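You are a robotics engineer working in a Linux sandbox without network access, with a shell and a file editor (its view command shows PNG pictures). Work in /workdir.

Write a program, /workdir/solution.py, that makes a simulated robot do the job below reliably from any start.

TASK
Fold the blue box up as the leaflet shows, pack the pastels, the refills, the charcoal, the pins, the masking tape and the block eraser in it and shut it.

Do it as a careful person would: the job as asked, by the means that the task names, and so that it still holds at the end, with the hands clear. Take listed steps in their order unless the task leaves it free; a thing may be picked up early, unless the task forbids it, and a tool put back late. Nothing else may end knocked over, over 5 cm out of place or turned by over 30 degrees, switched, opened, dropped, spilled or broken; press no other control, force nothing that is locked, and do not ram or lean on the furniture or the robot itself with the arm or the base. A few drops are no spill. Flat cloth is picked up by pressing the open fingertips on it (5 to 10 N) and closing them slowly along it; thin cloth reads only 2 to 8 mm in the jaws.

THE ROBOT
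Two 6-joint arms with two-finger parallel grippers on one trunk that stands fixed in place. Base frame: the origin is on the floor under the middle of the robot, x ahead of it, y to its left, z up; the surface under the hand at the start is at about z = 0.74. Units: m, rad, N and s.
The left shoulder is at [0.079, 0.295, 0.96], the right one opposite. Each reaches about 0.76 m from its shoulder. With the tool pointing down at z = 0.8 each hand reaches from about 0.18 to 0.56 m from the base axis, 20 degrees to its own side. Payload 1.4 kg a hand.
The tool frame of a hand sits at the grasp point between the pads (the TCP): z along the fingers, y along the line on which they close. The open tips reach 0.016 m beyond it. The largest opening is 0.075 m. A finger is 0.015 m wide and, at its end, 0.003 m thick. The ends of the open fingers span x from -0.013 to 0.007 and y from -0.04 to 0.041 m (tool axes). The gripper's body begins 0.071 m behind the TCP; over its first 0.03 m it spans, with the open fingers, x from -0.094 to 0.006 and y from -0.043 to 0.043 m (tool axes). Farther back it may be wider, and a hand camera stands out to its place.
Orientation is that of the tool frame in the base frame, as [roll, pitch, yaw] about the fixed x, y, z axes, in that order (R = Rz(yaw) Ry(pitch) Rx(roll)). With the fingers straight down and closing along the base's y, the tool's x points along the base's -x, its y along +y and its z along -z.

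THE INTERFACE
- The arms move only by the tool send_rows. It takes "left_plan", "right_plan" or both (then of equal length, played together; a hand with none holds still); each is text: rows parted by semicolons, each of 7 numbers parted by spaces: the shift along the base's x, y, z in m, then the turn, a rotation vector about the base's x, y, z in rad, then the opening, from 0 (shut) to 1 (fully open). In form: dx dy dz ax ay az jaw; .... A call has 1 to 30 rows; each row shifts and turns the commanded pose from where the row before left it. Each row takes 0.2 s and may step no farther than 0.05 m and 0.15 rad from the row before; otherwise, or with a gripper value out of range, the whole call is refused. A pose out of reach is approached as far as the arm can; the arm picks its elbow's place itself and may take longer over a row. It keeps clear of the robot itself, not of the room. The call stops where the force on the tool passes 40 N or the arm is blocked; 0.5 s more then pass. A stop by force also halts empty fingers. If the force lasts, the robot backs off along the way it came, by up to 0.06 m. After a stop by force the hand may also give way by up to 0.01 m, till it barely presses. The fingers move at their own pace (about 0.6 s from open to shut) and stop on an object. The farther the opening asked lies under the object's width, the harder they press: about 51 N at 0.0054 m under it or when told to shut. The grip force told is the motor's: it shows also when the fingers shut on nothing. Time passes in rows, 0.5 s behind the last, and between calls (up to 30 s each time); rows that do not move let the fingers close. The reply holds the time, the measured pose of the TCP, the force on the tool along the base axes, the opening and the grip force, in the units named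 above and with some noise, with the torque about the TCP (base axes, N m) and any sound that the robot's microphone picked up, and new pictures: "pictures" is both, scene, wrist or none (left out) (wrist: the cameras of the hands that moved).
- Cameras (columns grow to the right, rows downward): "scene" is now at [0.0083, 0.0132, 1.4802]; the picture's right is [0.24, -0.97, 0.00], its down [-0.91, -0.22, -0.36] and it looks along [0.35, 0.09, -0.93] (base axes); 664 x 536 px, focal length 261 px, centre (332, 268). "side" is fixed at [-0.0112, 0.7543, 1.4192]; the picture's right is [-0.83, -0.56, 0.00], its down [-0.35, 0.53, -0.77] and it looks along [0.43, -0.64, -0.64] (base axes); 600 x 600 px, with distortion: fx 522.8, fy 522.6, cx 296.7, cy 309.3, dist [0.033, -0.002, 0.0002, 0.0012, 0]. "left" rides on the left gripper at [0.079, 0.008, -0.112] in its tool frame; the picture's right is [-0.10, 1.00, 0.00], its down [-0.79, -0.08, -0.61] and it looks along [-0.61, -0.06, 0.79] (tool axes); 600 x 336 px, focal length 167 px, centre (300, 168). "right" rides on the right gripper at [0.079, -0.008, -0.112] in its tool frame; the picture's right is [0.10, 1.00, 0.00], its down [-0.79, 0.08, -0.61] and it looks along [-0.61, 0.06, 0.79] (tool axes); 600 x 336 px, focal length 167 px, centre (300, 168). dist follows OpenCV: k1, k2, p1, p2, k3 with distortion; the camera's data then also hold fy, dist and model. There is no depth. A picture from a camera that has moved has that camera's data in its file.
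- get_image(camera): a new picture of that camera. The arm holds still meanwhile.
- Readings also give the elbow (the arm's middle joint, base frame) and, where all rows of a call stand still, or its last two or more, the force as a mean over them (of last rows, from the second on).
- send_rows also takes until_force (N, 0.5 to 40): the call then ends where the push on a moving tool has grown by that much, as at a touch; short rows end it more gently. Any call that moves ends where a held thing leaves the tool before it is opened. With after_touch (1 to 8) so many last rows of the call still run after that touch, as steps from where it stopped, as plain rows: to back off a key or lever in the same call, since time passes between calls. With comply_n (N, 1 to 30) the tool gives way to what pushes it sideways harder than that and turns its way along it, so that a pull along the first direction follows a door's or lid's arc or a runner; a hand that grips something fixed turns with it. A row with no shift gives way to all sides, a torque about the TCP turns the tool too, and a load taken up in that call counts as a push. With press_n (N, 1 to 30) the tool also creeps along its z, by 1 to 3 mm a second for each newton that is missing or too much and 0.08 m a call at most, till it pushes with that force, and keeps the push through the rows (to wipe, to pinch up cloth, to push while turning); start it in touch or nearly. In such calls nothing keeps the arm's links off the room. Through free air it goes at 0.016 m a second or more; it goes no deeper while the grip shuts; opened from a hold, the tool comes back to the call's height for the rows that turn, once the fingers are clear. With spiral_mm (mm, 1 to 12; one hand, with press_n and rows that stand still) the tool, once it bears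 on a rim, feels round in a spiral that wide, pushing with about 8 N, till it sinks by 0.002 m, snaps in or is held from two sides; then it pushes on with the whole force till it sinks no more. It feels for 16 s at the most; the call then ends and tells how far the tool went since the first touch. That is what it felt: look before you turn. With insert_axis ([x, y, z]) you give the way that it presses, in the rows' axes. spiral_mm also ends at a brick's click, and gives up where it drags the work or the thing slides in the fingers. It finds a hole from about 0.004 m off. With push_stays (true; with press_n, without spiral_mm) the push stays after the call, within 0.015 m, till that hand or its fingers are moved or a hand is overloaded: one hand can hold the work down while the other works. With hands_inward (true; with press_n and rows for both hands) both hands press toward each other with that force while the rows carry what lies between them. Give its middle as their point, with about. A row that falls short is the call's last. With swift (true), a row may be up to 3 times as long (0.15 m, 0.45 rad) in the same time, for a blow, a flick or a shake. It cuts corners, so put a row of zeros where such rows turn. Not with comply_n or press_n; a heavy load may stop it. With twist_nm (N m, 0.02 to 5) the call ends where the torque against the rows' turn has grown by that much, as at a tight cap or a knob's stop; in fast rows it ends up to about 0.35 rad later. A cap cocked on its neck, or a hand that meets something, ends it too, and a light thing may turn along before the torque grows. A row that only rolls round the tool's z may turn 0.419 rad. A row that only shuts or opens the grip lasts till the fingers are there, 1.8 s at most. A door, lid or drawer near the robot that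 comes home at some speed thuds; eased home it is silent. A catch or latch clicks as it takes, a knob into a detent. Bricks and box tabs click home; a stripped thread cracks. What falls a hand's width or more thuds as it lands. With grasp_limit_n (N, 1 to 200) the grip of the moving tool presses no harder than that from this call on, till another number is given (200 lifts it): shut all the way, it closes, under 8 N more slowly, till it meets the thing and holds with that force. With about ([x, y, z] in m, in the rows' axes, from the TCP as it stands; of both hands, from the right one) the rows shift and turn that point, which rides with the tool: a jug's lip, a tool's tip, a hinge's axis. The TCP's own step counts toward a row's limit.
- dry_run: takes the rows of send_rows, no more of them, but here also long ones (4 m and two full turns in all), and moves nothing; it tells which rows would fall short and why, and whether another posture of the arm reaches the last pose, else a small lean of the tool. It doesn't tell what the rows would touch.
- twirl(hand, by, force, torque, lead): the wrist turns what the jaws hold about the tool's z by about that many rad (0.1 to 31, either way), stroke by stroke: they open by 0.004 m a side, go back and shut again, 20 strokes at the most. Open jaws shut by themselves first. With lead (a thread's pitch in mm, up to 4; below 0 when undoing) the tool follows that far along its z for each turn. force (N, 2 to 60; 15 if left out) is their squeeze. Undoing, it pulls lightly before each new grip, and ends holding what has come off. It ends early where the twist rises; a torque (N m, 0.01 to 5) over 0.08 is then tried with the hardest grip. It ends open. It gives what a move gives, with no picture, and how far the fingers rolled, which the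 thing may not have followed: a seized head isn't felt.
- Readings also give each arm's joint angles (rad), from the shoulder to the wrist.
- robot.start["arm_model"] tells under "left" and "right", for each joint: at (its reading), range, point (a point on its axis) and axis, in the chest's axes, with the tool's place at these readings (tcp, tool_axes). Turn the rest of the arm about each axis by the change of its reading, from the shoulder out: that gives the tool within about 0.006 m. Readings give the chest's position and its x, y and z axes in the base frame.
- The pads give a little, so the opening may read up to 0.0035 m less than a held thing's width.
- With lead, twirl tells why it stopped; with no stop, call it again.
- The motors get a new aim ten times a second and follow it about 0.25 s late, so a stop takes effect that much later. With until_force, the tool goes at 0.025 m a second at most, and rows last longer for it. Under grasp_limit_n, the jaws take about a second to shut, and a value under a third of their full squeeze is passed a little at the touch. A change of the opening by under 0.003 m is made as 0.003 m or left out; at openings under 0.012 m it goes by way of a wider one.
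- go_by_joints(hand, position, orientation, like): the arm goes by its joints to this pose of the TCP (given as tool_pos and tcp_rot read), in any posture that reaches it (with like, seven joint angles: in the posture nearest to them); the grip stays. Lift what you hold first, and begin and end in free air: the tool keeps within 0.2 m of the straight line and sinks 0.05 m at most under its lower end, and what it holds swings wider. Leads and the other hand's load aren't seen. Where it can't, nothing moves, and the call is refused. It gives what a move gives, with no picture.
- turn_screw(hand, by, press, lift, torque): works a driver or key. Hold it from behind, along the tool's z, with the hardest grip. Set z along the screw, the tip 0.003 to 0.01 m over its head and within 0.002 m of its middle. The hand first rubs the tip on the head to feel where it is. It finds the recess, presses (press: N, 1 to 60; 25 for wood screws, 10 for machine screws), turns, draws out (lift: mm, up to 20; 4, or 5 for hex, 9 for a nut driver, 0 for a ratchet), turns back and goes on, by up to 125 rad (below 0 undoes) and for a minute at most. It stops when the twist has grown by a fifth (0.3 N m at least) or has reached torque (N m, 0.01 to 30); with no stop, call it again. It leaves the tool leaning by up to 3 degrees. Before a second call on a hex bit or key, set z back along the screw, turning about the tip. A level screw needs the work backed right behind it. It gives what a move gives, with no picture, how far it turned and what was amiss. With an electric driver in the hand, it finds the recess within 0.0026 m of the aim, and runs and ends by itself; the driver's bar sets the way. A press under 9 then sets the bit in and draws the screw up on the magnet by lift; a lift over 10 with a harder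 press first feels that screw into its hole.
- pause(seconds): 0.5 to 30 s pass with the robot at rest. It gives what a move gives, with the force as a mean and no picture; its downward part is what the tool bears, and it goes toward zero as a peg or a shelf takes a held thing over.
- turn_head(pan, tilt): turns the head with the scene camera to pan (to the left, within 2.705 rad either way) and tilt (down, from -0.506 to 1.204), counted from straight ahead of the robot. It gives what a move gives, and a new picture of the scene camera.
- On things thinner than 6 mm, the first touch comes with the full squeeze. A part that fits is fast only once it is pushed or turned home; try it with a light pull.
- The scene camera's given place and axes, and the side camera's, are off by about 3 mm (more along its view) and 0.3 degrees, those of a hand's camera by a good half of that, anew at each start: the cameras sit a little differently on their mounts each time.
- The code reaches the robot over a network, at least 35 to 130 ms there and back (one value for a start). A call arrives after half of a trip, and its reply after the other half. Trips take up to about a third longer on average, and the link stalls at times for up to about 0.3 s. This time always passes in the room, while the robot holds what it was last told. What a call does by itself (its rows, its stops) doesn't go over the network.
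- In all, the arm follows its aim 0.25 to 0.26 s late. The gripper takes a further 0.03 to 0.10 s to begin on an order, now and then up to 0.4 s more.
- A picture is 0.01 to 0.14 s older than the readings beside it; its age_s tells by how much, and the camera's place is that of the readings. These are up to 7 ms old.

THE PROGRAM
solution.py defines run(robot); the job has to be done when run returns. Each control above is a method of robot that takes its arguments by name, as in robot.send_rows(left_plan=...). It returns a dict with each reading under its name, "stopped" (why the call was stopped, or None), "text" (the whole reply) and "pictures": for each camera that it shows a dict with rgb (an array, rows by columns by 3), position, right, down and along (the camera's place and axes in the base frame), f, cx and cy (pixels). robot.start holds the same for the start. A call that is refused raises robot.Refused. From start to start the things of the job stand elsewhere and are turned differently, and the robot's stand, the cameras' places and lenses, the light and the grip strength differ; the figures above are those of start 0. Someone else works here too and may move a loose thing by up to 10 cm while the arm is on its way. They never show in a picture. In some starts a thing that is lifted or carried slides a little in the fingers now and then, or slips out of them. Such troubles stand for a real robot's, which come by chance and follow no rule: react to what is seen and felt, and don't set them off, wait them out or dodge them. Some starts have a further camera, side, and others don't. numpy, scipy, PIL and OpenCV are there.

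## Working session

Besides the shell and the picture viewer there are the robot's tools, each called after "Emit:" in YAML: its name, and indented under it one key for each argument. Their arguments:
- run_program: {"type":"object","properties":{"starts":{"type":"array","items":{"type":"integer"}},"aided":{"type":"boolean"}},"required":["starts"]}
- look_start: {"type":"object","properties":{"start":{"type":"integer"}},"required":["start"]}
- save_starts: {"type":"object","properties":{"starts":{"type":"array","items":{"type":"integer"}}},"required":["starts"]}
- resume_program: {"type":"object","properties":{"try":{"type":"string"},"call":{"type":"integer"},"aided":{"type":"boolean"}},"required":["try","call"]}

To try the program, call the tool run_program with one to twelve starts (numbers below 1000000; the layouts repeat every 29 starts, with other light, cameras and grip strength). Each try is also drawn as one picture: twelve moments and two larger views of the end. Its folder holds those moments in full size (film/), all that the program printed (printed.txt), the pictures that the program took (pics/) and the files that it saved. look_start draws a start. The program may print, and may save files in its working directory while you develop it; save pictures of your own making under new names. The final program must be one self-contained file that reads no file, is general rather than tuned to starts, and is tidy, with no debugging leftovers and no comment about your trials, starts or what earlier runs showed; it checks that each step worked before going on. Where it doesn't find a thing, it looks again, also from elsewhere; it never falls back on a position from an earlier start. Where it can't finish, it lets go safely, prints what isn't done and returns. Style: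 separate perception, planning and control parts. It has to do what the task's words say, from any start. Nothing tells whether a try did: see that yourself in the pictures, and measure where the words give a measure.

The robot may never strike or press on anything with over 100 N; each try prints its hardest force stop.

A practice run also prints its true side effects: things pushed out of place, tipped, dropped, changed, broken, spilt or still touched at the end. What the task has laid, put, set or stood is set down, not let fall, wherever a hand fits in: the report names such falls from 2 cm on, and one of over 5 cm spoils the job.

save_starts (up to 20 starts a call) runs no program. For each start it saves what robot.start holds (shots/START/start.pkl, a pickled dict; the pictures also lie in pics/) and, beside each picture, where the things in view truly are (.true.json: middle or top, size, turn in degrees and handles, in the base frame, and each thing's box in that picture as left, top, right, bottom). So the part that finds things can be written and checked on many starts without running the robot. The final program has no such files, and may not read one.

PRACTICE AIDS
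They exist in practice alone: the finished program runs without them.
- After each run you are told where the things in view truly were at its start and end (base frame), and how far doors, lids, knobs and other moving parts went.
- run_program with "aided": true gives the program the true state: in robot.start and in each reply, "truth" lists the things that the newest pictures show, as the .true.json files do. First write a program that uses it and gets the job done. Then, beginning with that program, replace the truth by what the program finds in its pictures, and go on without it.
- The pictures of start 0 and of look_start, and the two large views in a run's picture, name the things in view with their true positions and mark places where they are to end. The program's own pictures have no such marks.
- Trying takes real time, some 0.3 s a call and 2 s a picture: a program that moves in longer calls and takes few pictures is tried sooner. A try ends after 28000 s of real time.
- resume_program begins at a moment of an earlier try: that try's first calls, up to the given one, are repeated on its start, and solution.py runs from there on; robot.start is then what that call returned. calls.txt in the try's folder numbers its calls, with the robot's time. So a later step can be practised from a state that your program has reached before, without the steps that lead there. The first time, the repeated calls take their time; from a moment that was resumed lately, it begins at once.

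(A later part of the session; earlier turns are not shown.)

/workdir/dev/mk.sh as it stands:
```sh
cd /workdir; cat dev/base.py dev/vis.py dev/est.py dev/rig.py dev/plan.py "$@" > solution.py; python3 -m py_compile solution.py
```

```bash
cd /workdir; wc -l src/*.py; cat d2/mk.sh; cat d2/hooks.py; grep -n "is_locked\|wall_presses\|fold_wing\|doubt\|press_wall_top\|suppress" src/*.py d2/*.py
```

```text
   110 src/a_geometry.py
   279 src/b_models.py
   586 src/c_perception.py
    99 src/d_items.py
   910 src/e_planning.py
   188 src/f_control.py
   276 src/g_workcell.py
   314 src/h_skills.py
   170 src/k_job.py
  2932 total
# mk.sh ["python settings"] : development build;  mk.sh final : the program itself
cd /workdir; python3 - "$1" <<'P'
import glob,sys
s='\n\n\n'.join(open(f).read().strip('\n') for f in sorted(glob.glob('src/[a-z]_*.py')))+'\n'
if sys.argv[1]!='final': s+=open('d2/hooks.py').read()+sys.argv[1]+'\n'
open('solution.py','w').write(s); compile(s,'solution.py','exec')
P


# ---- development hooks
import pickle as _pk, time as _tm, traceback as _tb
_TN={'near':'left side','far':'right side','front':'front wall','top':'wall top','inner':'inner wall','back':'back wall','lid':'lid','flap':'lid flap'}
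for _n,_m in(('near','left'),('far','right')): _TN.update({_n+' front ear':_m+' front ear',_n+' back ear':_m+' back ear',_n+' wing':_m+' lid wing'})
_S=dict(n=0,t=0,truth={},log=[],seen={},line=[],cell=None)
def _ab(n): return ''.join(w[0] for w in n.split()) if ' ' in n else n[:3]
def _say(*a):
    with open('trace.txt','a') as f: print('#%d'%_S['n'],*a,file=f)
_call=Rig.call
def call(s,control,**a):
    r=_call(s,control,**a); _S['n']+=1; _S['t']=r.get('time_s',_S['t']); _S['F']={h:r[h+'_ft_force'] for h in HANDS} if 'left_ft_force' in r else _S.get('F')
    if r.get('truth'): _S['truth']={t['name']:t for t in r['truth']}
    if r.get('heard'): _say('HEARD',r['heard'])
    if r.get('stopped'): _say('STOP',_where(),r['stopped'][:100])
    if any('out of reach' in k for k in r): _say('SHORT',_where(),[(k,r[k]) for k in r if 'out of reach' in k],len(str(a.get('left_plan') or a.get('right_plan')).split(';')),'rows; apart %.0f'%apart(*(arm_balls(s.belief.chains[h],*s.postures()[h]) for h in HANDS)),[s.arms[h].angles.round(3).tolist() for h in HANDS])
    return r
Rig.call=call
def _where():
    fr=[f for f in _tb.extract_stack() if f.name in _SK]; return '%s:%d'%(fr[-1].name,fr[-1].lineno) if fr else ''
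_SK='drag slide pinch_up sweep_over turn_ear crack_strip tuck_strip press_wall_top hold_front_wall lift_lid push_lid_up close_lid prepare measure get_ready let_go unhold fetch stow pack find_items come_over set_down look_inside hand_views head_views'.split()
def _tru(n): return _S['truth'].get('blue box '+_TN[n],{}).get('now')
def _cmp(cell,names):
    b=cell.box; t=_S['truth'].get('blue box'); o='box %.0f,%.0f,%.0f'%(b.x,b.y,b.yaw)
    if t: o+=' (err %.1f,%.1f,%.1f%s)'%(b.x-t['centre'][0]*1e3,b.y-t['centre'][1]*1e3,wrap(b.yaw-t['yaw'],180),' tilt %d'%t['tilt'] if t.get('tilt') else '')
    for n in CREASES:
        x=_tru(n)
        if n in names or x is not None and abs(x-b.angles[n])>5: o+=' %s%s=%.0f'%('' if n in names else '!',_ab(n),b.angles[n])+('' if x is None else '/%.0f'%x)
    return o
_view=Workcell.view
def view(s,name):
    pic=s.rig.call('get_image',camera=name)['pictures'][name]; v=View(name,pic,s.belief,s.rig.postures()); v.rec=dict(name=name,pic=pic,post=s.rig.postures(),n=_S['n'],truth=_S['truth'],tag=_where(),mean=s.belief.mean.copy()); _S['log'].append(v.rec); return v
Workcell.view=view
_obs=Workcell.observe
def observe(s,views,**o):
    pre=(s.belief.mean.copy(),s.belief.cover.astype(np.float64)); fit=_obs(s,views,**o); R=o.get('ranges') or {}
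    views[-1].rec.update(pre=pre,opts=o,count=len(views),fit=fit.values,post_mean=s.belief.mean.copy())
    _say('  see',_where(),'+'.join(v.name[0] for v in views),'%d/%d'%(fit.found.sum(),len(fit.found)),_cmp(s,R),' '.join('s%.2f'%fit.support(n) for n in R)); return fit
Workcell.observe=observe
_arr=Planner.arrange
def arrange(s,ways,*a,**k):
    p=_arr(s,ways,*a,**k); w=p.way
    _say(type(ways[0]).__name__,getattr(ways[0],'name',''),'room %.0f'%p.room,w and ' '.join('%s=%s'%(k,v if k=='hand' else round(float(v))) for k,v in vars(w).items() if k in('hand','offset','sense','tilt','first','roll','peak','turn','cost')),w and hasattr(w,'grasp') and 'grasp %.0f t%.0f r%.0f s%.0f'%(w.grasp.turn,w.grasp.tilt,w.grasp.roll,w.grasp.spare) or '','' if not p.hold else 'hold %.0f,%.0f'%tuple(apply(p.hold.pose,TIP_CORNER)[:2]),'' if not p.grip else '-> %.0f,%.0f,%.0f by %s'%(p.box.x,p.box.y,p.box.yaw,type(p.grip).__name__)); return p
Planner.arrange=arrange
def _dump(o):
    if type(o).__name__ in('Workcell','Rig','Arm','Chain','Belief','Ground','Camera','Box'): return('@',type(o).__name__,_dump({k:({} if k=='first_sight' else v) for k,v in o.__dict__.items() if k!='robot'}))
    if type(o).__name__=='Waypoint': return('@w',tuple(o))
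    if isinstance(o,dict): return{('@i'+k.name if isinstance(k,Item) else k):_dump(v) for k,v in o.items()}
    if type(o) in(list,tuple): return type(o)(_dump(v) for v in o)
    return o
def _load(o):
    if isinstance(o,tuple) and o and isinstance(o[0],str) and o[0]=='@w': return Waypoint(*o[1])
    if isinstance(o,tuple) and o and isinstance(o[0],str) and o[0]=='@': x=object.__new__(globals()[o[1]]); x.__dict__.update(_load(o[2])); return x
    if isinstance(o,dict): return{({'@i'+i.name:i for i in ITEMS}.get(k,k)):_load(v) for k,v in o.items()}
    if type(o) in(list,tuple): return type(o)(_load(v) for v in o)
    return o
_STATES={}
def _mark(cell): _STATES[_S['n']]=_pk.dumps((_S['step'],_dump(cell)))
_att=attempt
def attempt(cell,ranges,skill,*a):
    _mark(cell); n0=_S['n']
    def wrapped(cell,*a):
        try: skill(cell,*a)
        except Trouble as e: _say('TROUBLE',type(e).__name__,str(e)[:80]); _S['line'].append('[%s %s]'%(type(e).__name__,str(e)[:60])); raise
    r=_att(cell,ranges,wrapped,*a)
    _say('=> @%d'%n0,skill.__name__,a,_cmp(cell,ranges))
    _S['line'].append(skill.__name__[:2]+':'+','.join('%.0f'%cell.box.angles[n]+('' if _tru(n) is None or abs(_tru(n)-cell.box.angles[n])<3 else '/%.0f'%_tru(n)) for n in ranges))
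    if AID: cell.belief.expect_angles({n:_tru(n) for n in CREASES if _tru(n) is not None and abs(_tru(n)-cell.box.angles[n])>4},1.5)
    return r
_go=Rig.move
def move(s,paths,**o):
    n=len(list(paths.values())[0])
    if FINE and n>FINE and _where().split(':')[0] in WATCH:
        for k in range(0,n,FINE): move(s,{h:p[k:k+FINE] for h,p in paths.items()},**{**o,'dwell':o.get('dwell',0)*(k+FINE>=n)})
        return
    try: _go(s,paths,**o)
    finally:
        w=_where(); cell=_S['cell']; F=_S['F']
        if w.split(':')[0] in WATCH:
            for cam in CAMS:
                cam={'w':list(paths)[0],'o':OTHER[list(paths)[0]]}.get(cam,cam); _S['log'].append(dict(name=cam,pic=s.call('get_image',camera=cam)['pictures'][cam],n=_S['n'],truth=_S['truth'],tag=w,watch=1))
            t=_S['truth']; b=t.get('blue box'); to=invert(cell.box.pose); out=''
            for h in paths:
                a=s.arms[h]; out+=' |%s '%h[0]+' '.join('%.0f,%.0f,%.1f'%tuple(apply(to@s.tool(h),[-1.5,k*a.gap/2,16.5])) for k in((1,-1) if a.gap>2 else (0,)))+' g%.1f'%a.gap+' F%.0f,%.0f,%.0f'%tuple(F[h])
            if b: out+=' |box %.0f,%.0f,%.0f y%.0f t%.0f'%(*np.array(b['centre'])*1e3,b['yaw'],b.get('tilt',0))
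            ch={n:_tru(n) for n in CREASES if _tru(n) is not None and abs(_tru(n)-_S['seen'].get(n,0))>0.9}; _S['seen'].update(ch)
            for i in ITEMS:
                x=t.get(i.name); x=x and '%.0f,%.0f,%.0f y%.0f t%.0f'%(*np.array(x['centre'])*1e3,x['yaw'],x.get('tilt',0))
                if x and x!=_S['seen'].setdefault(i.name,x): _S['seen'][i.name]=x; out+=' %s %s'%(i.name[:3],x)
            _say('    ',w,out,' '.join('%s=%.0f'%(_ab(n),x) for n,x in ch.items()))
Rig.move=move
_ls=Arm.learn_sag
def learn_sag(s,t):
    _S.setdefault('sag',[]).append((s.hand,_S['n'],_where(),s.angles.copy(),s.commanded.copy(),s.expected.copy(),s.aimed.copy(),s.sag.copy(),s.wanted.copy(),s.wrench.copy())); _ls(s,t)
Arm.learn_sag=learn_sag
_lag=Sweep.lag
def lag(s,t,a):
    r=_lag(s,t,a)
    if r>4 or a==s.peak and _S.get('lagn')!=_S['n']: _say('  lag',s.name,'%.0f: %.1f'%(a,r)); _S['lagn']=_S['n']
    return r
Sweep.lag=lag
FINE=0; AID=False; WATCH=(); CAMS=('w',); RESUME=None; UNTIL=99; SKIP=()
def run(robot):
    t0=_tm.process_time(); first=0
    try:
        if RESUME:
            first,d=_pk.loads(_pk.load(open('/workdir/runs/%s/states.pkl'%RESUME[0],'rb'))[RESUME[1]]); cell=_S['cell']=_load(d); cell.rig.robot=robot; _S['n']=RESUME[1]
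            for h in HANDS: cell.rig.arms[h].chain=cell.belief.chains[h]
            cell.rig.belief=cell.belief; cell.__dict__.setdefault('loose',{}); cell.__dict__.setdefault('packed',{}); cell.__dict__.setdefault('first_sight',{})
            if len(RESUME)>2: first=RESUME[2]
        else: cell=_S['cell']=Workcell(robot); cell.get_ready()
        for k,st in enumerate(STEPS):
            if k<first or k>UNTIL or k in SKIP: continue
            _S['step']=k; _say('STEP',k,st[0]); _S['line'].append('| %d@%d'%(k,_S['n'])); _mark(cell)
            if not st[1](cell,*st[2:]): _S['line'].append('FAILED'); break
        else: _S['step']=min(UNTIL,k)+1; _mark(cell); _S['line'].append('| END@%d'%_S['n'])
        cell.park(*HANDS)
    except (Trouble,Unfinished) as e: _S['line'].append('STOPPED %r'%e); cell.let_go()
    except Exception: print(_tb.format_exc()[-900:])
    finally:
        print(' '.join(_S['line']),'t=%.0f cpu=%.0f'%(_S['t'],_tm.process_time()-t0)); _pk.dump(_STATES,open('states.pkl','wb')); _pk.dump(_S['log'],open('log.pkl','wb')); _pk.dump(_S.get('sag'),open('sag.pkl','wb'))
_abt=Belief.absorb_touch
def absorb_touch(s,hand,angles,at,height):
    a=apply(s.tool_pose(hand,angles),at)[2]-height; _abt(s,hand,angles,at,height); _say('  touch',_where(),hand[0],'%.1f -> %.1f'%(a,apply(s.tool_pose(hand,angles),at)[2]-height),'mount',s.mean[s.PARTS[hand]][-6:-3].round(1),'F %.0f'%_S['F'][hand][2])
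Belief.absorb_touch=absorb_touch

AID_ITEMS=False
def _spot(name):
    t=_S['truth'].get(name)
    return None if not t else frame(about(Z,t['yaw']),np.array(t['centre'])*1e3-t['size'][2]*500*Z)
_li=locate_item
def locate_item(view,item,*a,**k):
    got=_li(view,item,*a,**k); true=_spot(item.name); cell=_S['cell']; t=_S['truth'].get(item.name) or {}
    view.rec.setdefault('items',[]).append((item.name,[x for x in a if isinstance(x,np.ndarray)],got)); view.rec['box']=cell.belief.mean[Belief.BOX].copy()
    if view.name!='scene' or item not in cell.loose or got is None or length(got[:2,3]-cell.loose[item][:2,3])>8:
        r=invert(cell.box.pose)@got if got is not None else None
        _say('  item',view.name[0],item.name,'none' if got is None else '%.0f,%.0f,%.0f y%.0f'%(*got[:3,3],heading(got[:2,0]))+(' in %.0f,%.0f y%.0f'%(*r[:2,3],wrap(heading(r[:2,0]),180)) if is_inside(r) else ''),'' if true is None else 'true %.0f,%.0f,%.0f y%.0f t%.0f'%(*true[:3,3],t['yaw'],t.get('tilt',0)))
    return true if AID_ITEMS else got
_stow=stow
def stow(cell,item,sure):
    _mark(cell); n0=_S['n']
    try: _stow(cell,item,sure)
    except Trouble as e: _say('TROUBLE',type(e).__name__,str(e)[:80]); _S['line'].append('[%s %s]'%(type(e).__name__,str(e)[:60])); raise
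    s=cell.packed.get(item); o='out' if s is None else '%+.0f%+.0f y%.0f'%(*(s[:2,3]-item.slot),offset(item,s,item.home)[1])
    _say('=> @%d'%n0,'stow',item.name,o); _S['line'].append(item.name[:3]+':'+o)
src/c_perception.py:31:    def doubt(self, name):
src/g_workcell.py:136:                    with suppress(Trouble):
d2/hooks.py:22:_SK='drag slide pinch_up sweep_over turn_ear crack_strip tuck_strip press_wall_top hold_front_wall lift_lid push_lid_up close_lid prepare measure get_ready let_go unhold fetch stow pack find_items come_over set_down look_inside hand_views head_views'.split()
d2/off.py:3:np.set_printoptions(precision=2,suppress=True,linewidth=200)
d2/sag.py:2:np.set_printoptions(precision=1,suppress=True,linewidth=200)
```

```bash
cd /workdir; cat src/a_geometry.py src/k_job.py
```

```text
"""Fold the blue mailer box, pack six things in it and shut it.

The file has these parts: geometry, models, perception, planning, control, skills, job.
Lengths are in mm, forces in N and angles in degrees; only joint angles and rotation
vectors are in rad.

The box frame lies under the middle of the floor panel: u runs across the blank, away
from the robot, v along it toward the lid, z up.  "Near" and "far" are as the robot sees
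them.  The angle of a crease is 0 where the card lies flat.
"""
import itertools
import re
from copy import copy
from dataclasses import dataclass, replace
from functools import partial
from typing import NamedTuple

import cv2
import numpy as np

# ======================================================================================
# Geometry
# ======================================================================================

DEG = np.pi / 180
X, Y, Z = np.eye(3)
ZERO = np.zeros(3)


def length(vectors):
    return np.sqrt(np.einsum("...i,...i", vectors, vectors))


def rotation(vector):
    return cv2.Rodrigues(np.asarray(vector, float))[0]


def rotation_vector(matrix):
    """Of one matrix, or of a stack of them."""
    sine = (matrix[..., [2, 0, 1], [1, 2, 0]] - matrix[..., [1, 2, 0], [2, 0, 1]]) / 2
    size = np.maximum(length(sine), 1e-12)
    return sine * (np.arctan2(size, (np.trace(matrix, 0, -2, -1) - 1) / 2) / size)[..., None]


def about(axis, degrees):
    return rotation(axis * degrees * DEG)


def frame(turn=np.eye(3), origin=ZERO):
    pose = np.eye(4)
    pose[:3, :3], pose[:3, 3] = turn, origin
    return pose


def apply(pose, points):
    """A point or rows of points, moved by a pose or by each of a stack of poses."""
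    points = np.asarray(points, float)
    shift = pose[..., :3, 3] if points.ndim == 1 else pose[..., None, :3, 3]
    return points @ pose[..., :3, :3].swapaxes(-1, -2) + shift


def invert(pose):
    return frame(pose[:3, :3].T, -pose[:3, :3].T @ pose[:3, 3])


def difference(goal, pose):
    """The shift and the rotation vector that lead from a pose to a goal."""
    turn = goal[..., :3, :3] @ pose[..., :3, :3].swapaxes(-1, -2)
    return np.concatenate([goal[..., :3, 3] - pose[..., :3, 3], rotation_vector(turn)], -1)


def blend(first, second, share):
    return twisted(share * difference(second, first), first[:3, 3]) @ first


def twisted(twist, pivot):
    """The motion that shifts by twist[:3] and turns by twist[3:] about a pivot."""
    turn = rotation(twist[3:])
    return frame(turn, pivot + twist[:3] - turn @ pivot)


def direction(degrees):
    return np.array([cos(degrees), sin(degrees)])


def heading(vector):
    return np.arctan2(vector[..., 1], vector[..., 0]) / DEG


def wrap(degrees, period=360):
    return (degrees + period / 2) % period - period / 2


def sin(degrees):
    return np.sin(degrees * DEG)


def cos(degrees):
    return np.cos(degrees * DEG)


def ramp(values, start, end):
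    """0 up to the start, 1 from the end on."""
    return np.clip((values - start) / (end - start), 0, 1)


def lattice(*axes):
    return np.array(list(itertools.product(*axes)), float)


# ======================================================================================
# The job
# ======================================================================================

def attempt(cell, ranges, skill, *arguments):
    """Try a skill; then, with the hands off, see how the creases that it moves have come to rest."""
    ran_through = True
    try:
        skill(cell, *arguments)
        cell.unhold()
    except Trouble as trouble:
        ran_through = False
        cell.let_go()
        if isinstance(trouble, Lost):
            cell.find_box(ranges)
    try:
        cell.measure(ranges)
    except Trouble:
        cell.let_go()
    return ran_through


def lift_panel(cell, name, enough=14):
    for _ in range(12):
        if cell.box.angles[name] >= enough:
            return True
        attempt(cell, {name: (0, 48, 8)}, pinch_up, name)
    return cell.box.angles[name] >= 0.75 * enough


def raise_panel(cell, name, peak, seconds, enough):
    """Bend a panel so far that it springs back no farther than to the angle that is enough."""
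    for _ in range(7):
        if cell.box.angles[name] >= enough:
            return True
        if not lift_panel(cell, name):
            return False
        attempt(cell, {name: (0, 0.62 * peak, 9)}, sweep_over, name, peak, seconds)
        if cell.box.angles[name] > enough - 8:
            peak = min(peak + 5, 166)
    return cell.box.angles[name] >= enough - 6


def check_panel(cell, name, *fold):
    attempt(cell, {name: (50, 100, 10)}, lambda cell: None)
    return raise_panel(cell, name, *fold)


def fold_ear(cell, name, peak, wanted, enough):
    for _ in range(5):
        attempt(cell, {name: (-10, 110, 10)}, turn_ear, name, peak)
        angle = cell.box.angles[name]
        if angle >= enough:
            return True
        if angle > wanted - 25:
            peak = min(peak + (wanted - angle) / 0.6, 170)
    return angle >= enough - 4


def lock_front_wall(cell):
    """Its two tabs click as they go home."""
    ranges = dict(zip(STRIP, [(0, 90, 15), (9, 99, 30), (8, 98, 18)]))
    for _ in range(6):
        if not is_upright(cell.box.angles):
            if not is_raised(strip_angles(cell)):
                lift_panel(cell, "inner", 17)
            if not attempt(cell, ranges, crack_strip):
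                continue
        attempt(cell, ranges, tuck_strip)
        if cell.rig.clicks >= 2 or is_upright(cell.box.angles):
            cell.belief.expect_angles(dict(zip(STRIP, (89.5, 87, 92))), 1)
            attempt(cell, {"front": (30, 90, 15)}, press_home, -69, 60, 24)
            if cell.rig.clicks >= 2 and is_upright(cell.box.angles):
                return True
    return is_upright(cell.box.angles)


def pack(cell, item):
    """Put an item in its slot.  One that lies in the box, but askew, is taken up again a few times."""
    sightings = []
    for _ in range(12):
        try:
            if item not in cell.packed and not cell.find_items(item):
                continue
            spot = cell.spots[item]
            if is_inside(spot) and (is_stowed(item, spot) or sum(map(is_inside, sightings)) >= 3):
                return True
            sure = any(max(offset(item, spot, earlier)) < 8 for earlier in sightings)
            sightings.append(spot)
            stow(cell, item, sure)
        except Trouble as trouble:
            cell.let_go()
            cell.note(item, None)
            if isinstance(trouble, Lost):
                cell.find_box()
    return False


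def check_contents(cell):
    """Look the packed box over, and set right what is missing or in the way of the lid."""
    for _ in range(3):
        for item in cell.look_inside():
            cell.note(item, None)
        amiss = [item for item in ITEMS if item not in cell.packed or not is_clear(item, cell.packed[item])]
        if not amiss:
            break
        if not all(pack(cell, item) for item in amiss):
            return False
    return True


def raise_back_wall(cell):
    for _ in range(8):
        attempt(cell, {"back": (0, 60, 6)}, lift_lid if cell.box.angles["back"] < 10 else push_lid_up)
        if cell.box.angles["back"] >= 33:
            return True
    return False


def shut_box(cell):
    """The lid stays down only with its flap tucked in."""
    for _ in range(5):
        attempt(cell, {"back": (30, 90, 15), "lid": (0, 96, 12)}, close_lid)
        if cell.box.angles["back"] + cell.box.angles["lid"] > 160:
            cell.belief.expect_angles({"back": 87.5, "lid": 90}, 1)
            attempt(cell, {"lid": (54, 96, 6)}, press_home, -52, 74, 10)
            if cell.box.angles["lid"] > 78:
                return cell.box.angles["lid"] > 90
    return False


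SIDE_FOLD = 154, 5, 81      # degrees to bend, seconds to hold, and degrees to keep
WING_FOLD = 152, 5, 85      # a wing that leans outward would land on the side wall
FLAP_FOLD = 136, 0, 56
STEPS = [
    *((f"raise the {side} side wall", raise_panel, side, *SIDE_FOLD) for side in SIDES),
    *((f"check the {side} side wall", check_panel, side, *SIDE_FOLD) for side in SIDES),
    ("lift the inner wall", lift_panel, "inner", 17),
    *((f"turn in the {side} front ear", fold_ear, f"{side} front ear", 146, 84, 74) for side in SIDES),
    *((f"turn in the {side} back ear", fold_ear, f"{side} back ear", 157, 91, 87) for side in SIDES),
    ("lock the front wall", lock_front_wall),
    ("fold the lid flap", raise_panel, "flap", *FLAP_FOLD),
    *((f"fold the {side} lid wing", raise_panel, f"{side} wing", *WING_FOLD) for side in SIDES),
    *((f"pack the {item.name}", pack, item) for item in ITEMS),
    *((f"check the {side} lid wing", check_panel, f"{side} wing", *WING_FOLD) for side in SIDES),
    ("check the contents", check_contents),
    ("raise the back wall", raise_back_wall),
    ("shut the lid", shut_box)]


def carry_out(cell, step, *arguments):
    for _ in range(3):
        try:
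            return step(cell, *arguments)
        except Trouble:
            cell.let_go()
    return False


def run(robot):
    cell, left = Workcell(robot), list(STEPS)
    try:
        cell.get_ready()
        while left and carry_out(cell, *left[0][1:]):
            del left[0]
        cell.park(*HANDS)
    except (Trouble, Unfinished) as reason:
        print("Stopped:", reason)
        cell.let_go()
    print("Not done: " + "; ".join(step[0] for step in left) if left else "The box is packed and shut.")
```

```bash
cd /workdir; cat src/f_control.py src/g_workcell.py
```

```text
# ======================================================================================
# Control
# ======================================================================================

class Trouble(Exception):
    """An attempt that has to be broken off."""


class Slipped(Trouble):
    """What the fingers held has left them."""


class Arm:
    """Turns wanted joint angles and loads into rows, allowing for friction, sag and softness."""
    PLAY = np.array([1, 4, 1, 9, 8.5, 9]) / 1000                # rad that friction holds back
    STIFFNESS = np.array([200, 350, 250, 19, 10.5, 9]) * 1000   # N mm per rad

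    def __init__(self, hand, chain, reply):
        self.hand, self.chain, self.sag = hand, chain, np.zeros(6)
        self.read(reply)
        self.opening = min(self.gap, OPEN)
        self.anchor()

    def read(self, reply):
        roll, pitch, yaw = np.array(reply[self.hand + "_tcp_rot"]) / DEG
        pose = frame(about(Z, yaw) @ about(Y, pitch) @ about(X, roll),
                     1000 * np.array(reply[self.hand + "_tool_pos"]))
        self.angles = self.chain.solve(pose, np.array(reply[self.hand + "_joint angles"])[JOINTS])[0]
        self.gap = 1000 * reply[self.hand + "_finger_gap"]

    def anchor(self, commanded=None):
        """Go on from where the arm is; a stop has made that its commanded pose."""
        self.wanted = self.expected = self.aimed = self.angles
        self.commanded = self.chain.forward(self.angles)[0] if commanded is None else commanded
        self.goal, self.wrench = None, np.zeros(6)

    def take_back(self, rows, remark):
        """The call ended in the first of these rows; the remark tells by how much that fell short."""
        short, pose = re.search(r"short by ([\d.]+) m and ([\d.]+) rad", remark), self.commanded
        size = length(rows[0][:3]) + 0.2 * length(rows[0][3:6]) + 1e-9
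        share = min((float(short[1]) + 0.2 * float(short[2])) / size, 1) if short else 0
        for row in [share * rows[0], *rows[1:]][::-1]:
            pose = twisted(-np.r_[1000 * row[:3], row[3:6]], pose[:3, 3]) @ pose
        self.anchor(pose)

    def learn_sag(self, trust):
        """For an arm at rest in free air.  Part of each miss is chance."""
        self.sag = self.sag + trust * (self.expected - self.angles)
        self.expected = self.angles

    def row(self, angles, opening, wrench):
        lead = angles - self.expected
        self.aimed = np.where(abs(lead) > 3e-4,
                              angles + self.sag + self.PLAY * np.clip(lead / 0.0015, -1, 1), self.aimed)
        self.expected = np.clip(self.expected, self.aimed - self.sag - self.PLAY,
                                self.aimed - self.sag + self.PLAY)
        loaded = self.aimed + self.chain.jacobian(angles)[1].T @ wrench / self.STIFFNESS
        command = self.chain.forward(np.clip(loaded, self.chain.low + 0.002, self.chain.high - 0.002))[0]
        step = difference(command, self.commanded)
        self.wanted, self.commanded, self.opening, self.wrench = angles, command, opening, wrench
        return np.r_[step[:3] / 1000, step[3:], np.clip(opening / OPEN, 0, 1)]


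class Rig:
    """Moves the hands to where they should truly be.  All waypoints are in the base frame."""

    def __init__(self, robot):
        self.robot = robot
        self.belief = Belief({hand: Chain(robot.start, hand) for hand in HANDS})
        self.arms = {hand: Arm(hand, self.belief.chains[hand], robot.start) for hand in HANDS}
        self.clicks = 0

    def call(self, control, **arguments):
        try:
            reply = getattr(self.robot, control)(**arguments)
        except self.robot.Refused as refusal:
            raise Trouble(f"{control} was refused: {refusal}") from None
        if "left_tool_pos" in reply:
            for arm in self.arms.values():
                arm.read(reply)
        self.clicks += str(reply.get("heard", "")).count("click")
        return reply

    def postures(self):
        return {hand: (arm.angles, arm.gap) for hand, arm in self.arms.items()}

    def tool(self, hand):
        return self.belief.tool_pose(hand, self.arms[hand].angles)

    def aim(self, hand):
        arm = self.arms[hand]
        return self.belief.tool_pose(hand, arm.wanted) if arm.goal is None else arm.goal

    def here(self, hand):
        return Waypoint(self.aim(hand), self.arms[hand].opening)

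    def readings_for(self, hand, pose, near=None):
        if near is None:
            near = self.belief.true_chain(hand).solve(pose)[0]
        angles, miss = self.belief.readings_for(hand, pose, near)
        if miss > 6:
            raise Trouble(f"out of the {hand} hand's reach")
        return angles

    def move(self, paths, step=35, turn=0.11, dwell=0, sudden=False, **options):
        """Straight from waypoint to waypoint.  Sudden: the fingers get their opening at once."""
        tracks = {hand: [] for hand in paths}
        last = {hand: (self.aim(hand), self.arms[hand].opening, self.arms[hand].wrench) for hand in paths}
        for stage in zip(*paths.values()):
            count = 1
            for hand, end in zip(paths, stage):
                way = difference(end.pose, last[hand][0])
                count = max(count, int(np.ceil(max(length(way[:3]) / step, length(way[3:]) / turn,
                                                   length(end.force - last[hand][2][:3]) / 8) - 1e-6)))
            for hand, end in zip(paths, stage):
                pose, gap, wrench = last[hand]
                gap = end.gap if sudden else gap
                for share in np.arange(1, count + 1) / count:
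                    near = tracks[hand][-1][0] if tracks[hand] else self.arms[hand].wanted
                    tracks[hand].append((self.readings_for(hand, blend(pose, end.pose, share), near),
                                         gap + share * (end.gap - gap), wrench + share * (end.wrench - wrench)))
                last[hand] = (end.pose, end.gap, end.wrench)
        self._play(tracks, dwell, **options)
        for hand in paths:
            self.arms[hand].goal = last[hand][0]

    def swing(self, routes, goals, **options):
        """From node to node of each route by the joints, through free air."""
        tracks = {}
        for hand, nodes in routes.items():
            legs = zip([self.arms[hand].wanted] + nodes, nodes)
            tracks[hand] = [(angles, goals[hand].gap, np.zeros(6)) for a, b in legs
                            for angles in np.linspace(a, b, int(abs(b - a).max() / 0.09) + 2)[1:]]
        count = max(map(len, tracks.values()))
        self._play({hand: track + track[-1:] * (count - len(track)) for hand, track in tracks.items()},
                   2, **options)
        for hand in routes:
            self.arms[hand].goal = goals[hand].pose
            self.arms[hand].learn_sag(0.6)

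    def settle(self, hand):
        """Nudge a hand in free air if it is not where it should be."""
        for _ in range(2):
            self.arms[hand].learn_sag(0.5)
            if length(apply(self.tool(hand), TIP) - apply(self.aim(hand), TIP)) <= 2:
                break
            self.move({hand: [self.here(hand)]}, dwell=1)

    def _play(self, tracks, dwell, carrying=False, **options):
        stages = list(zip(*tracks.values()))
        stages += stages[-1:] * dwell
        while stages:
            rows, owners = [], []
            for index, stage in enumerate(stages):
                steps = np.array([self.arms[hand].row(*point) for hand, point in zip(tracks, stage)])
                parts = int(max(length(steps[:, :3]).max() / 0.0495, length(steps[:, 3:6]).max() / 0.149)) + 1
                steps[:, :6] /= parts
                rows += [steps] * parts
                owners += [index] * parts
            done = self._send(list(tracks), rows, carrying, options)
            stages = stages[owners[done] + 1:] if done < len(rows) else []

    def _send(self, hands, rows, carrying, options):
        """The number of rows that ran.  Card that springs out of the fingers is no trouble."""
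        for first in range(0, len(rows), 30):
            plans = {hand + "_plan": "; ".join(" ".join(f"{value:.5f}" for value in row[k])
                                               for row in rows[first:first + 30])
                     for k, hand in enumerate(hands)}
            reply = self.call("send_rows", **plans, **options)
            remarks = {hand: str(reply[key]) for hand in hands for key in reply
                       if key.startswith(hand + " hand out of reach")}
            reason = reply["stopped"] or "; ".join(remarks.values())
            if not reason:
                continue
            row = re.search(r"row (\d+)", reason)
            last = min(first + int(row[1]) - 1, len(rows) - 1) if row else first
            for k, hand in enumerate(hands):
                if reply["stopped"]:
                    self.arms[hand].anchor()
                else:
                    self.arms[hand].take_back([row[k] for row in rows[last:]], remarks.get(hand, ""))
            if "left the tool" not in reason:
                raise Trouble(reason)
            if carrying:
                raise Slipped(reason)
            return last
        return len(rows)

class Lost(Trouble):
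    """The box is not where it was last seen."""


class Unfinished(Exception):
    """The job cannot go on."""


class Workcell:
    """Ties looking, planning and moving together.  Its waypoints are in the box frame."""

    def __init__(self, robot):
        self.rig = Rig(robot)
        self.belief = self.rig.belief
        self.ground = None
        self.hand_cameras = {}      # in the tool frame, each with its pixels that the fingers leave free
        self.holds = {}             # the waypoint with which a hand holds the box
        self.loose = {}             # where the items outside the box were last seen, in the base frame
        self.packed = {}            # and those inside, in the box frame
        self.first_sight = {}       # of each item: the picture, and its spot there

    @property
    def box(self):
        return self.belief.box

    @property
    def planner(self):
        return Planner(self.belief, self.ground)

    def tool(self, hand):
        return invert(self.box.pose) @ self.rig.tool(hand)

    @property
    def spots(self):
        return {**{item: invert(self.box.pose) @ spot for item, spot in self.loose.items()}, **self.packed}

    # ---- moving

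    def go(self, hand, *waypoints, **options):
        """A hand that holds the box meanwhile leans against what the other one pushes."""
        paths = {hand: [waypoint.on(self.box) for waypoint in waypoints]}
        for holder, hold in self.holds.items():
            paths.setdefault(holder, [
                hold._replace(pose=self.rig.aim(holder), force=hold.force - waypoint.force * [0.8, 0.8, 0])
                for waypoint in paths[hand]])
        self.rig.move(paths, **options)

    def go_both(self, pairs, **options):
        self.rig.move({hand: [waypoint.on(self.box) for waypoint in path]
                       for hand, path in zip(HANDS, zip(*pairs))}, **options)

    def place(self, hand, *waypoints, **options):
        """Go through free air and come to rest right on the last waypoint."""
        self.go(hand, *waypoints, dwell=1, **options)
        self.rig.settle(hand)

    def touch(self, hand, waypoint):
        """Feel for the surface under a waypoint, which tells how high the fingertips truly are."""
        arm, height = self.rig.arms[hand], TABLE + apply(waypoint.pose, waypoint.at)[2]
        for _ in range(3):
            self.go(hand, waypoint.shifted(z=-5), step=5, dwell=1)
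            short = apply(self.rig.tool(hand), waypoint.at)[2] - (height - 5)
            self.belief.absorb_touch(hand, arm.angles, waypoint.at, height - 0.25 * max(short, 0))
            arm.goal = None
            if short > 2:
                break

    def shut(self, hand, waypoint, force):
        """The gap at which the fingers come to rest."""
        arm = self.rig.arms[hand]
        self.go(hand, waypoint, sudden=True, dwell=4, grasp_limit_n=force)
        before = np.inf
        while 12 < arm.gap < before - 0.7:
            before = arm.gap
            self.go(hand, waypoint, dwell=1)
        return arm.gap

    def sink(self, hand, waypoint):
        """Press down toward a waypoint, never aiming far below where the tool has got to."""
        for _ in range(6):
            above = self.tool(hand)[2, 3] - waypoint.pose[2, 3]
            self.go(hand, waypoint._replace(pose=waypoint.shifted(z=max(above - 3, 0)).pose), dwell=1)
            if above < 3:
                break

    def release(self, hand, waypoint, *onward):
        least = min(self.rig.arms[hand].gap + 7, OPEN)
        self.go(hand, *(w.opened(max(w.gap, least)) for w in (waypoint,) * 3 + onward),
                sudden=True, grasp_limit_n=200)

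    def travel(self, goals, **options):
        """To these waypoints, given in the base frame, by the joints."""
        self.rig.swing({hand: self.planner.route(hand, self.rig.postures(),
                                                 self.rig.readings_for(hand, goal.pose), goal.gap)
                        for hand, goal in goals.items()}, goals, **options)

    def park(self, *hands):
        for hand in hands:
            if length(difference(self.rig.tool(hand), PARKED[hand].pose)[:3]) > 40:
                self.travel({hand: PARKED[hand]})

    def approach(self, hand, waypoint, **options):
        """Bring a hand near its work and see from there how the box lies."""
        if OTHER[hand] not in self.holds:
            self.park(OTHER[hand])
        self.travel({hand: waypoint.on(self.box)}, **options)
        self.look(hand)

    def hold(self, hand, waypoint):
        self.go(hand, waypoint, step=4)
        self.holds[hand] = waypoint.on(self.box)

    def hold_down(self, hand, waypoint):
        self.approach(hand, waypoint.shifted(z=HOVER))
        self.place(hand, waypoint.shifted(z=22), waypoint.shifted(z=7), step=25)
        self.touch(hand, waypoint)
        self.hold(hand, waypoint)

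    def unhold(self):
        for hand in list(self.holds):
            self.park(OTHER[hand])
            del self.holds[hand]
            here = self.rig.here(hand)
            here = here.opened(here.gap or 35)
            self.rig.move({hand: [here] * 3 + [here.shifted(z=8), here.shifted(z=HOVER - 7)]},
                          sudden=True, grasp_limit_n=200)

    def let_go(self):
        """Loosen the fingers and draw the hands out, wherever they are; apart, if they block each other."""
        holders, self.holds = self.holds, {}
        for aside in (0, 20, 35, 50):
            for hand in sorted(HANDS, key=lambda hand: hand in holders):
                here = self.rig.here(hand).opened(min(self.rig.arms[hand].gap + 18, OPEN))
                if here.pose[2, 3] < TABLE + 220:
                    out = here.shifted(*(aside * SIDE[hand] * Y - (40 - aside / 2) * here.pose[:3, 2]))
                    with suppress(Trouble):
                        self.rig.move({hand: [here] * 3 + [out, out.shifted(z=40 + aside / 2)]},
                                      step=20, sudden=True, grasp_limit_n=200)
                        self.park(hand)

    # ---- looking

    def view(self, name):
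        picture = self.rig.call("get_image", camera=name)["pictures"][name]
        return View(name, picture, self.belief, self.rig.postures())

    def observe(self, views, **options):
        fit = observe_box(self.belief, views, **options)
        for arm in self.rig.arms.values():
            arm.goal = None
        return fit

    def look(self, hand, spread=3, **options):
        views = [self.view(hand)]
        self.belief.loosen(spread)
        if self.observe(views, **options).refuted:
            self.belief.loosen(12)
            if self.observe(views, reaches=(28, 16, 8, 3)).refuted:
                raise Lost("the box is not where it was")
        return views[0]

    def head_views(self):
        self.park(*HANDS)
        for pan in (0, 0.4, -0.4):
            self.rig.call("turn_head", pan=pan, tilt=1.1)
            yield self.view("scene")

    def hand_views(self, *places):
        for place in places:
            for hand, waypoint in self.planner.overlooks(*place):
                self.park(OTHER[hand])
                self.travel({hand: waypoint})
                yield self.view(hand)

    def find_box(self, ranges=None, swing=30):
        """Search the whole table with the head camera.  Creases with a range may be at any angle in it."""
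        ranges = ranges or {}
        grid = itertools.product(*(np.linspace(low, high, 4 if len(ranges) < 3 else 2)
                                   for low, high, _ in ranges.values()))
        shapes = [self.box] + [self.box.folded(dict(zip(ranges, angles))) for angles in grid if angles]
        for view in self.head_views():
            box = locate_box(view, shapes, self.box.yaw + np.arange(-swing, swing + 1, 3))
            if box:
                self.belief.expect_place((box.x, box.y, box.yaw), 8)
                self.belief.expect_angles({name: box.angles[name] for name in ranges}, 8)
                self.observe([view], ranges=ranges)
                return view
        raise Unfinished("the box is nowhere to be seen")

    def measure(self, ranges):
        """Find the angles of some creases, and the place of the box, with the hands off it."""
        for search in (False, True):
            if search:
                self.find_box(ranges)
            views, support = [], 0
            for _, hand, waypoint in self.planner.lookouts(ranges, self.hand_cameras):
                self.park(OTHER[hand])
                self.travel({hand: waypoint})
                views.append(self.view(hand))
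                self.belief.loosen(5)
                fit = self.observe(views, ranges=ranges)
                support = fit.support() * all(self.box.angles[name] < high + 9 for name, (_, high, _) in ranges.items())
                if support > 0.78 and all(fit.support(name) > 0.55 for name in ranges):
                    return
            if support > 0.6:
                return

    def note(self, item, spot):
        self.loose.pop(item, None)
        self.packed.pop(item, None)
        if spot is not None and is_inside(invert(self.box.pose) @ spot):
            self.packed[item] = invert(self.box.pose) @ spot
        elif spot is not None:
            self.loose[item] = spot

    def is_credible(self, view, item, spot):
        """A look-alike that lay there all along is not the item."""
        earlier, first = self.first_sight.get(item, (view, spot))
        return length(spot[:2, 3] - first[:2, 3]) < 20 or has_changed(view, earlier, spot)

    def find_items(self, wanted):
        """Search the table and the box, from the head and then from the hands, till the wanted item shows."""
        places = (self.box.x, self.box.y), (400, 300), (400, -300)
        for view in itertools.chain(self.head_views(), self.hand_views(*places)):
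            for item in ITEMS:
                if item == wanted or item not in self.spots and view.name == "scene":
                    spot = locate_item(view, item, self.ground, credible=partial(self.is_credible, view, item))
                    self.note(item, spot)
                    if spot is not None:
                        self.first_sight.setdefault(item, (view, spot))
            if wanted in self.spots:
                return True
        return False

    def look_inside(self):
        """Note how the items lie in the box, and tell which don't show there."""
        items = ITEMS
        for view in self.hand_views((self.box.x, self.box.y)):
            self.belief.loosen(3)
            self.observe([view])
            items = [item for item in items if not self.see_item(view, item, self.packed.get(item, item.home))]
            if not items:
                break
        return items

    def see_item(self, view, item, expected):
        """Whether an item shows where it is expected, or else in the box; its spot is noted."""
        near, to_box = self.box.pose @ expected, invert(self.box.pose)
        spot = locate_item(view, item, self.ground, near,
                           lambda spot: length(spot[:2, 3] - near[:2, 3]) < 25 or is_inside(to_box @ spot))
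        if spot is not None:
            self.note(item, spot)
        return spot is not None

    def get_ready(self):
        """Find the blank and the free table, and learn how the hands lie off their readings."""
        self.rig.swing({hand: [self.rig.readings_for(hand, PARKED[hand].pose)] for hand in HANDS}, PARKED)
        self.belief.expect_place((450, -50, 0), 100)
        self.ground = survey_ground(self.find_box(swing=75), self.box)
        for number, (u, v, height, tilt, turn) in enumerate(
                [(-20, 132, 120, 15, 0), (-60, 108, 80, 30, 40), (10, 144, 70, 20, -35)]):
            goals = {}
            for hand in HANDS:
                point = apply(self.box.pose, [u, 40 + v * SIDE[hand], height])
                aimed = hand_at(point, self.belief.chains[hand].bearing(point), tilt).pose
                spun = twisted(np.r_[ZERO, aimed[:3, 2] * turn * SIDE[hand] * DEG], point) @ aimed
                goals[hand] = Waypoint(spun, OPEN)
            self.rig.swing({hand: [self.rig.readings_for(hand, goals[hand].pose)] for hand in HANDS}, goals)
            views = [self.view(hand) for hand in HANDS]
            for view in views:
                angles = self.rig.arms[view.name].angles
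                observe_fingers(self.belief, view, angles)
                mount = invert(self.belief.chains[view.name].forward(angles)[0]) @ view.told.pose
                self.hand_cameras.setdefault(view.name, (replace(view.told, pose=mount), view.free))
            self.observe(views, reaches=(8, 4) if number else (25, 15, 8, 4))
```

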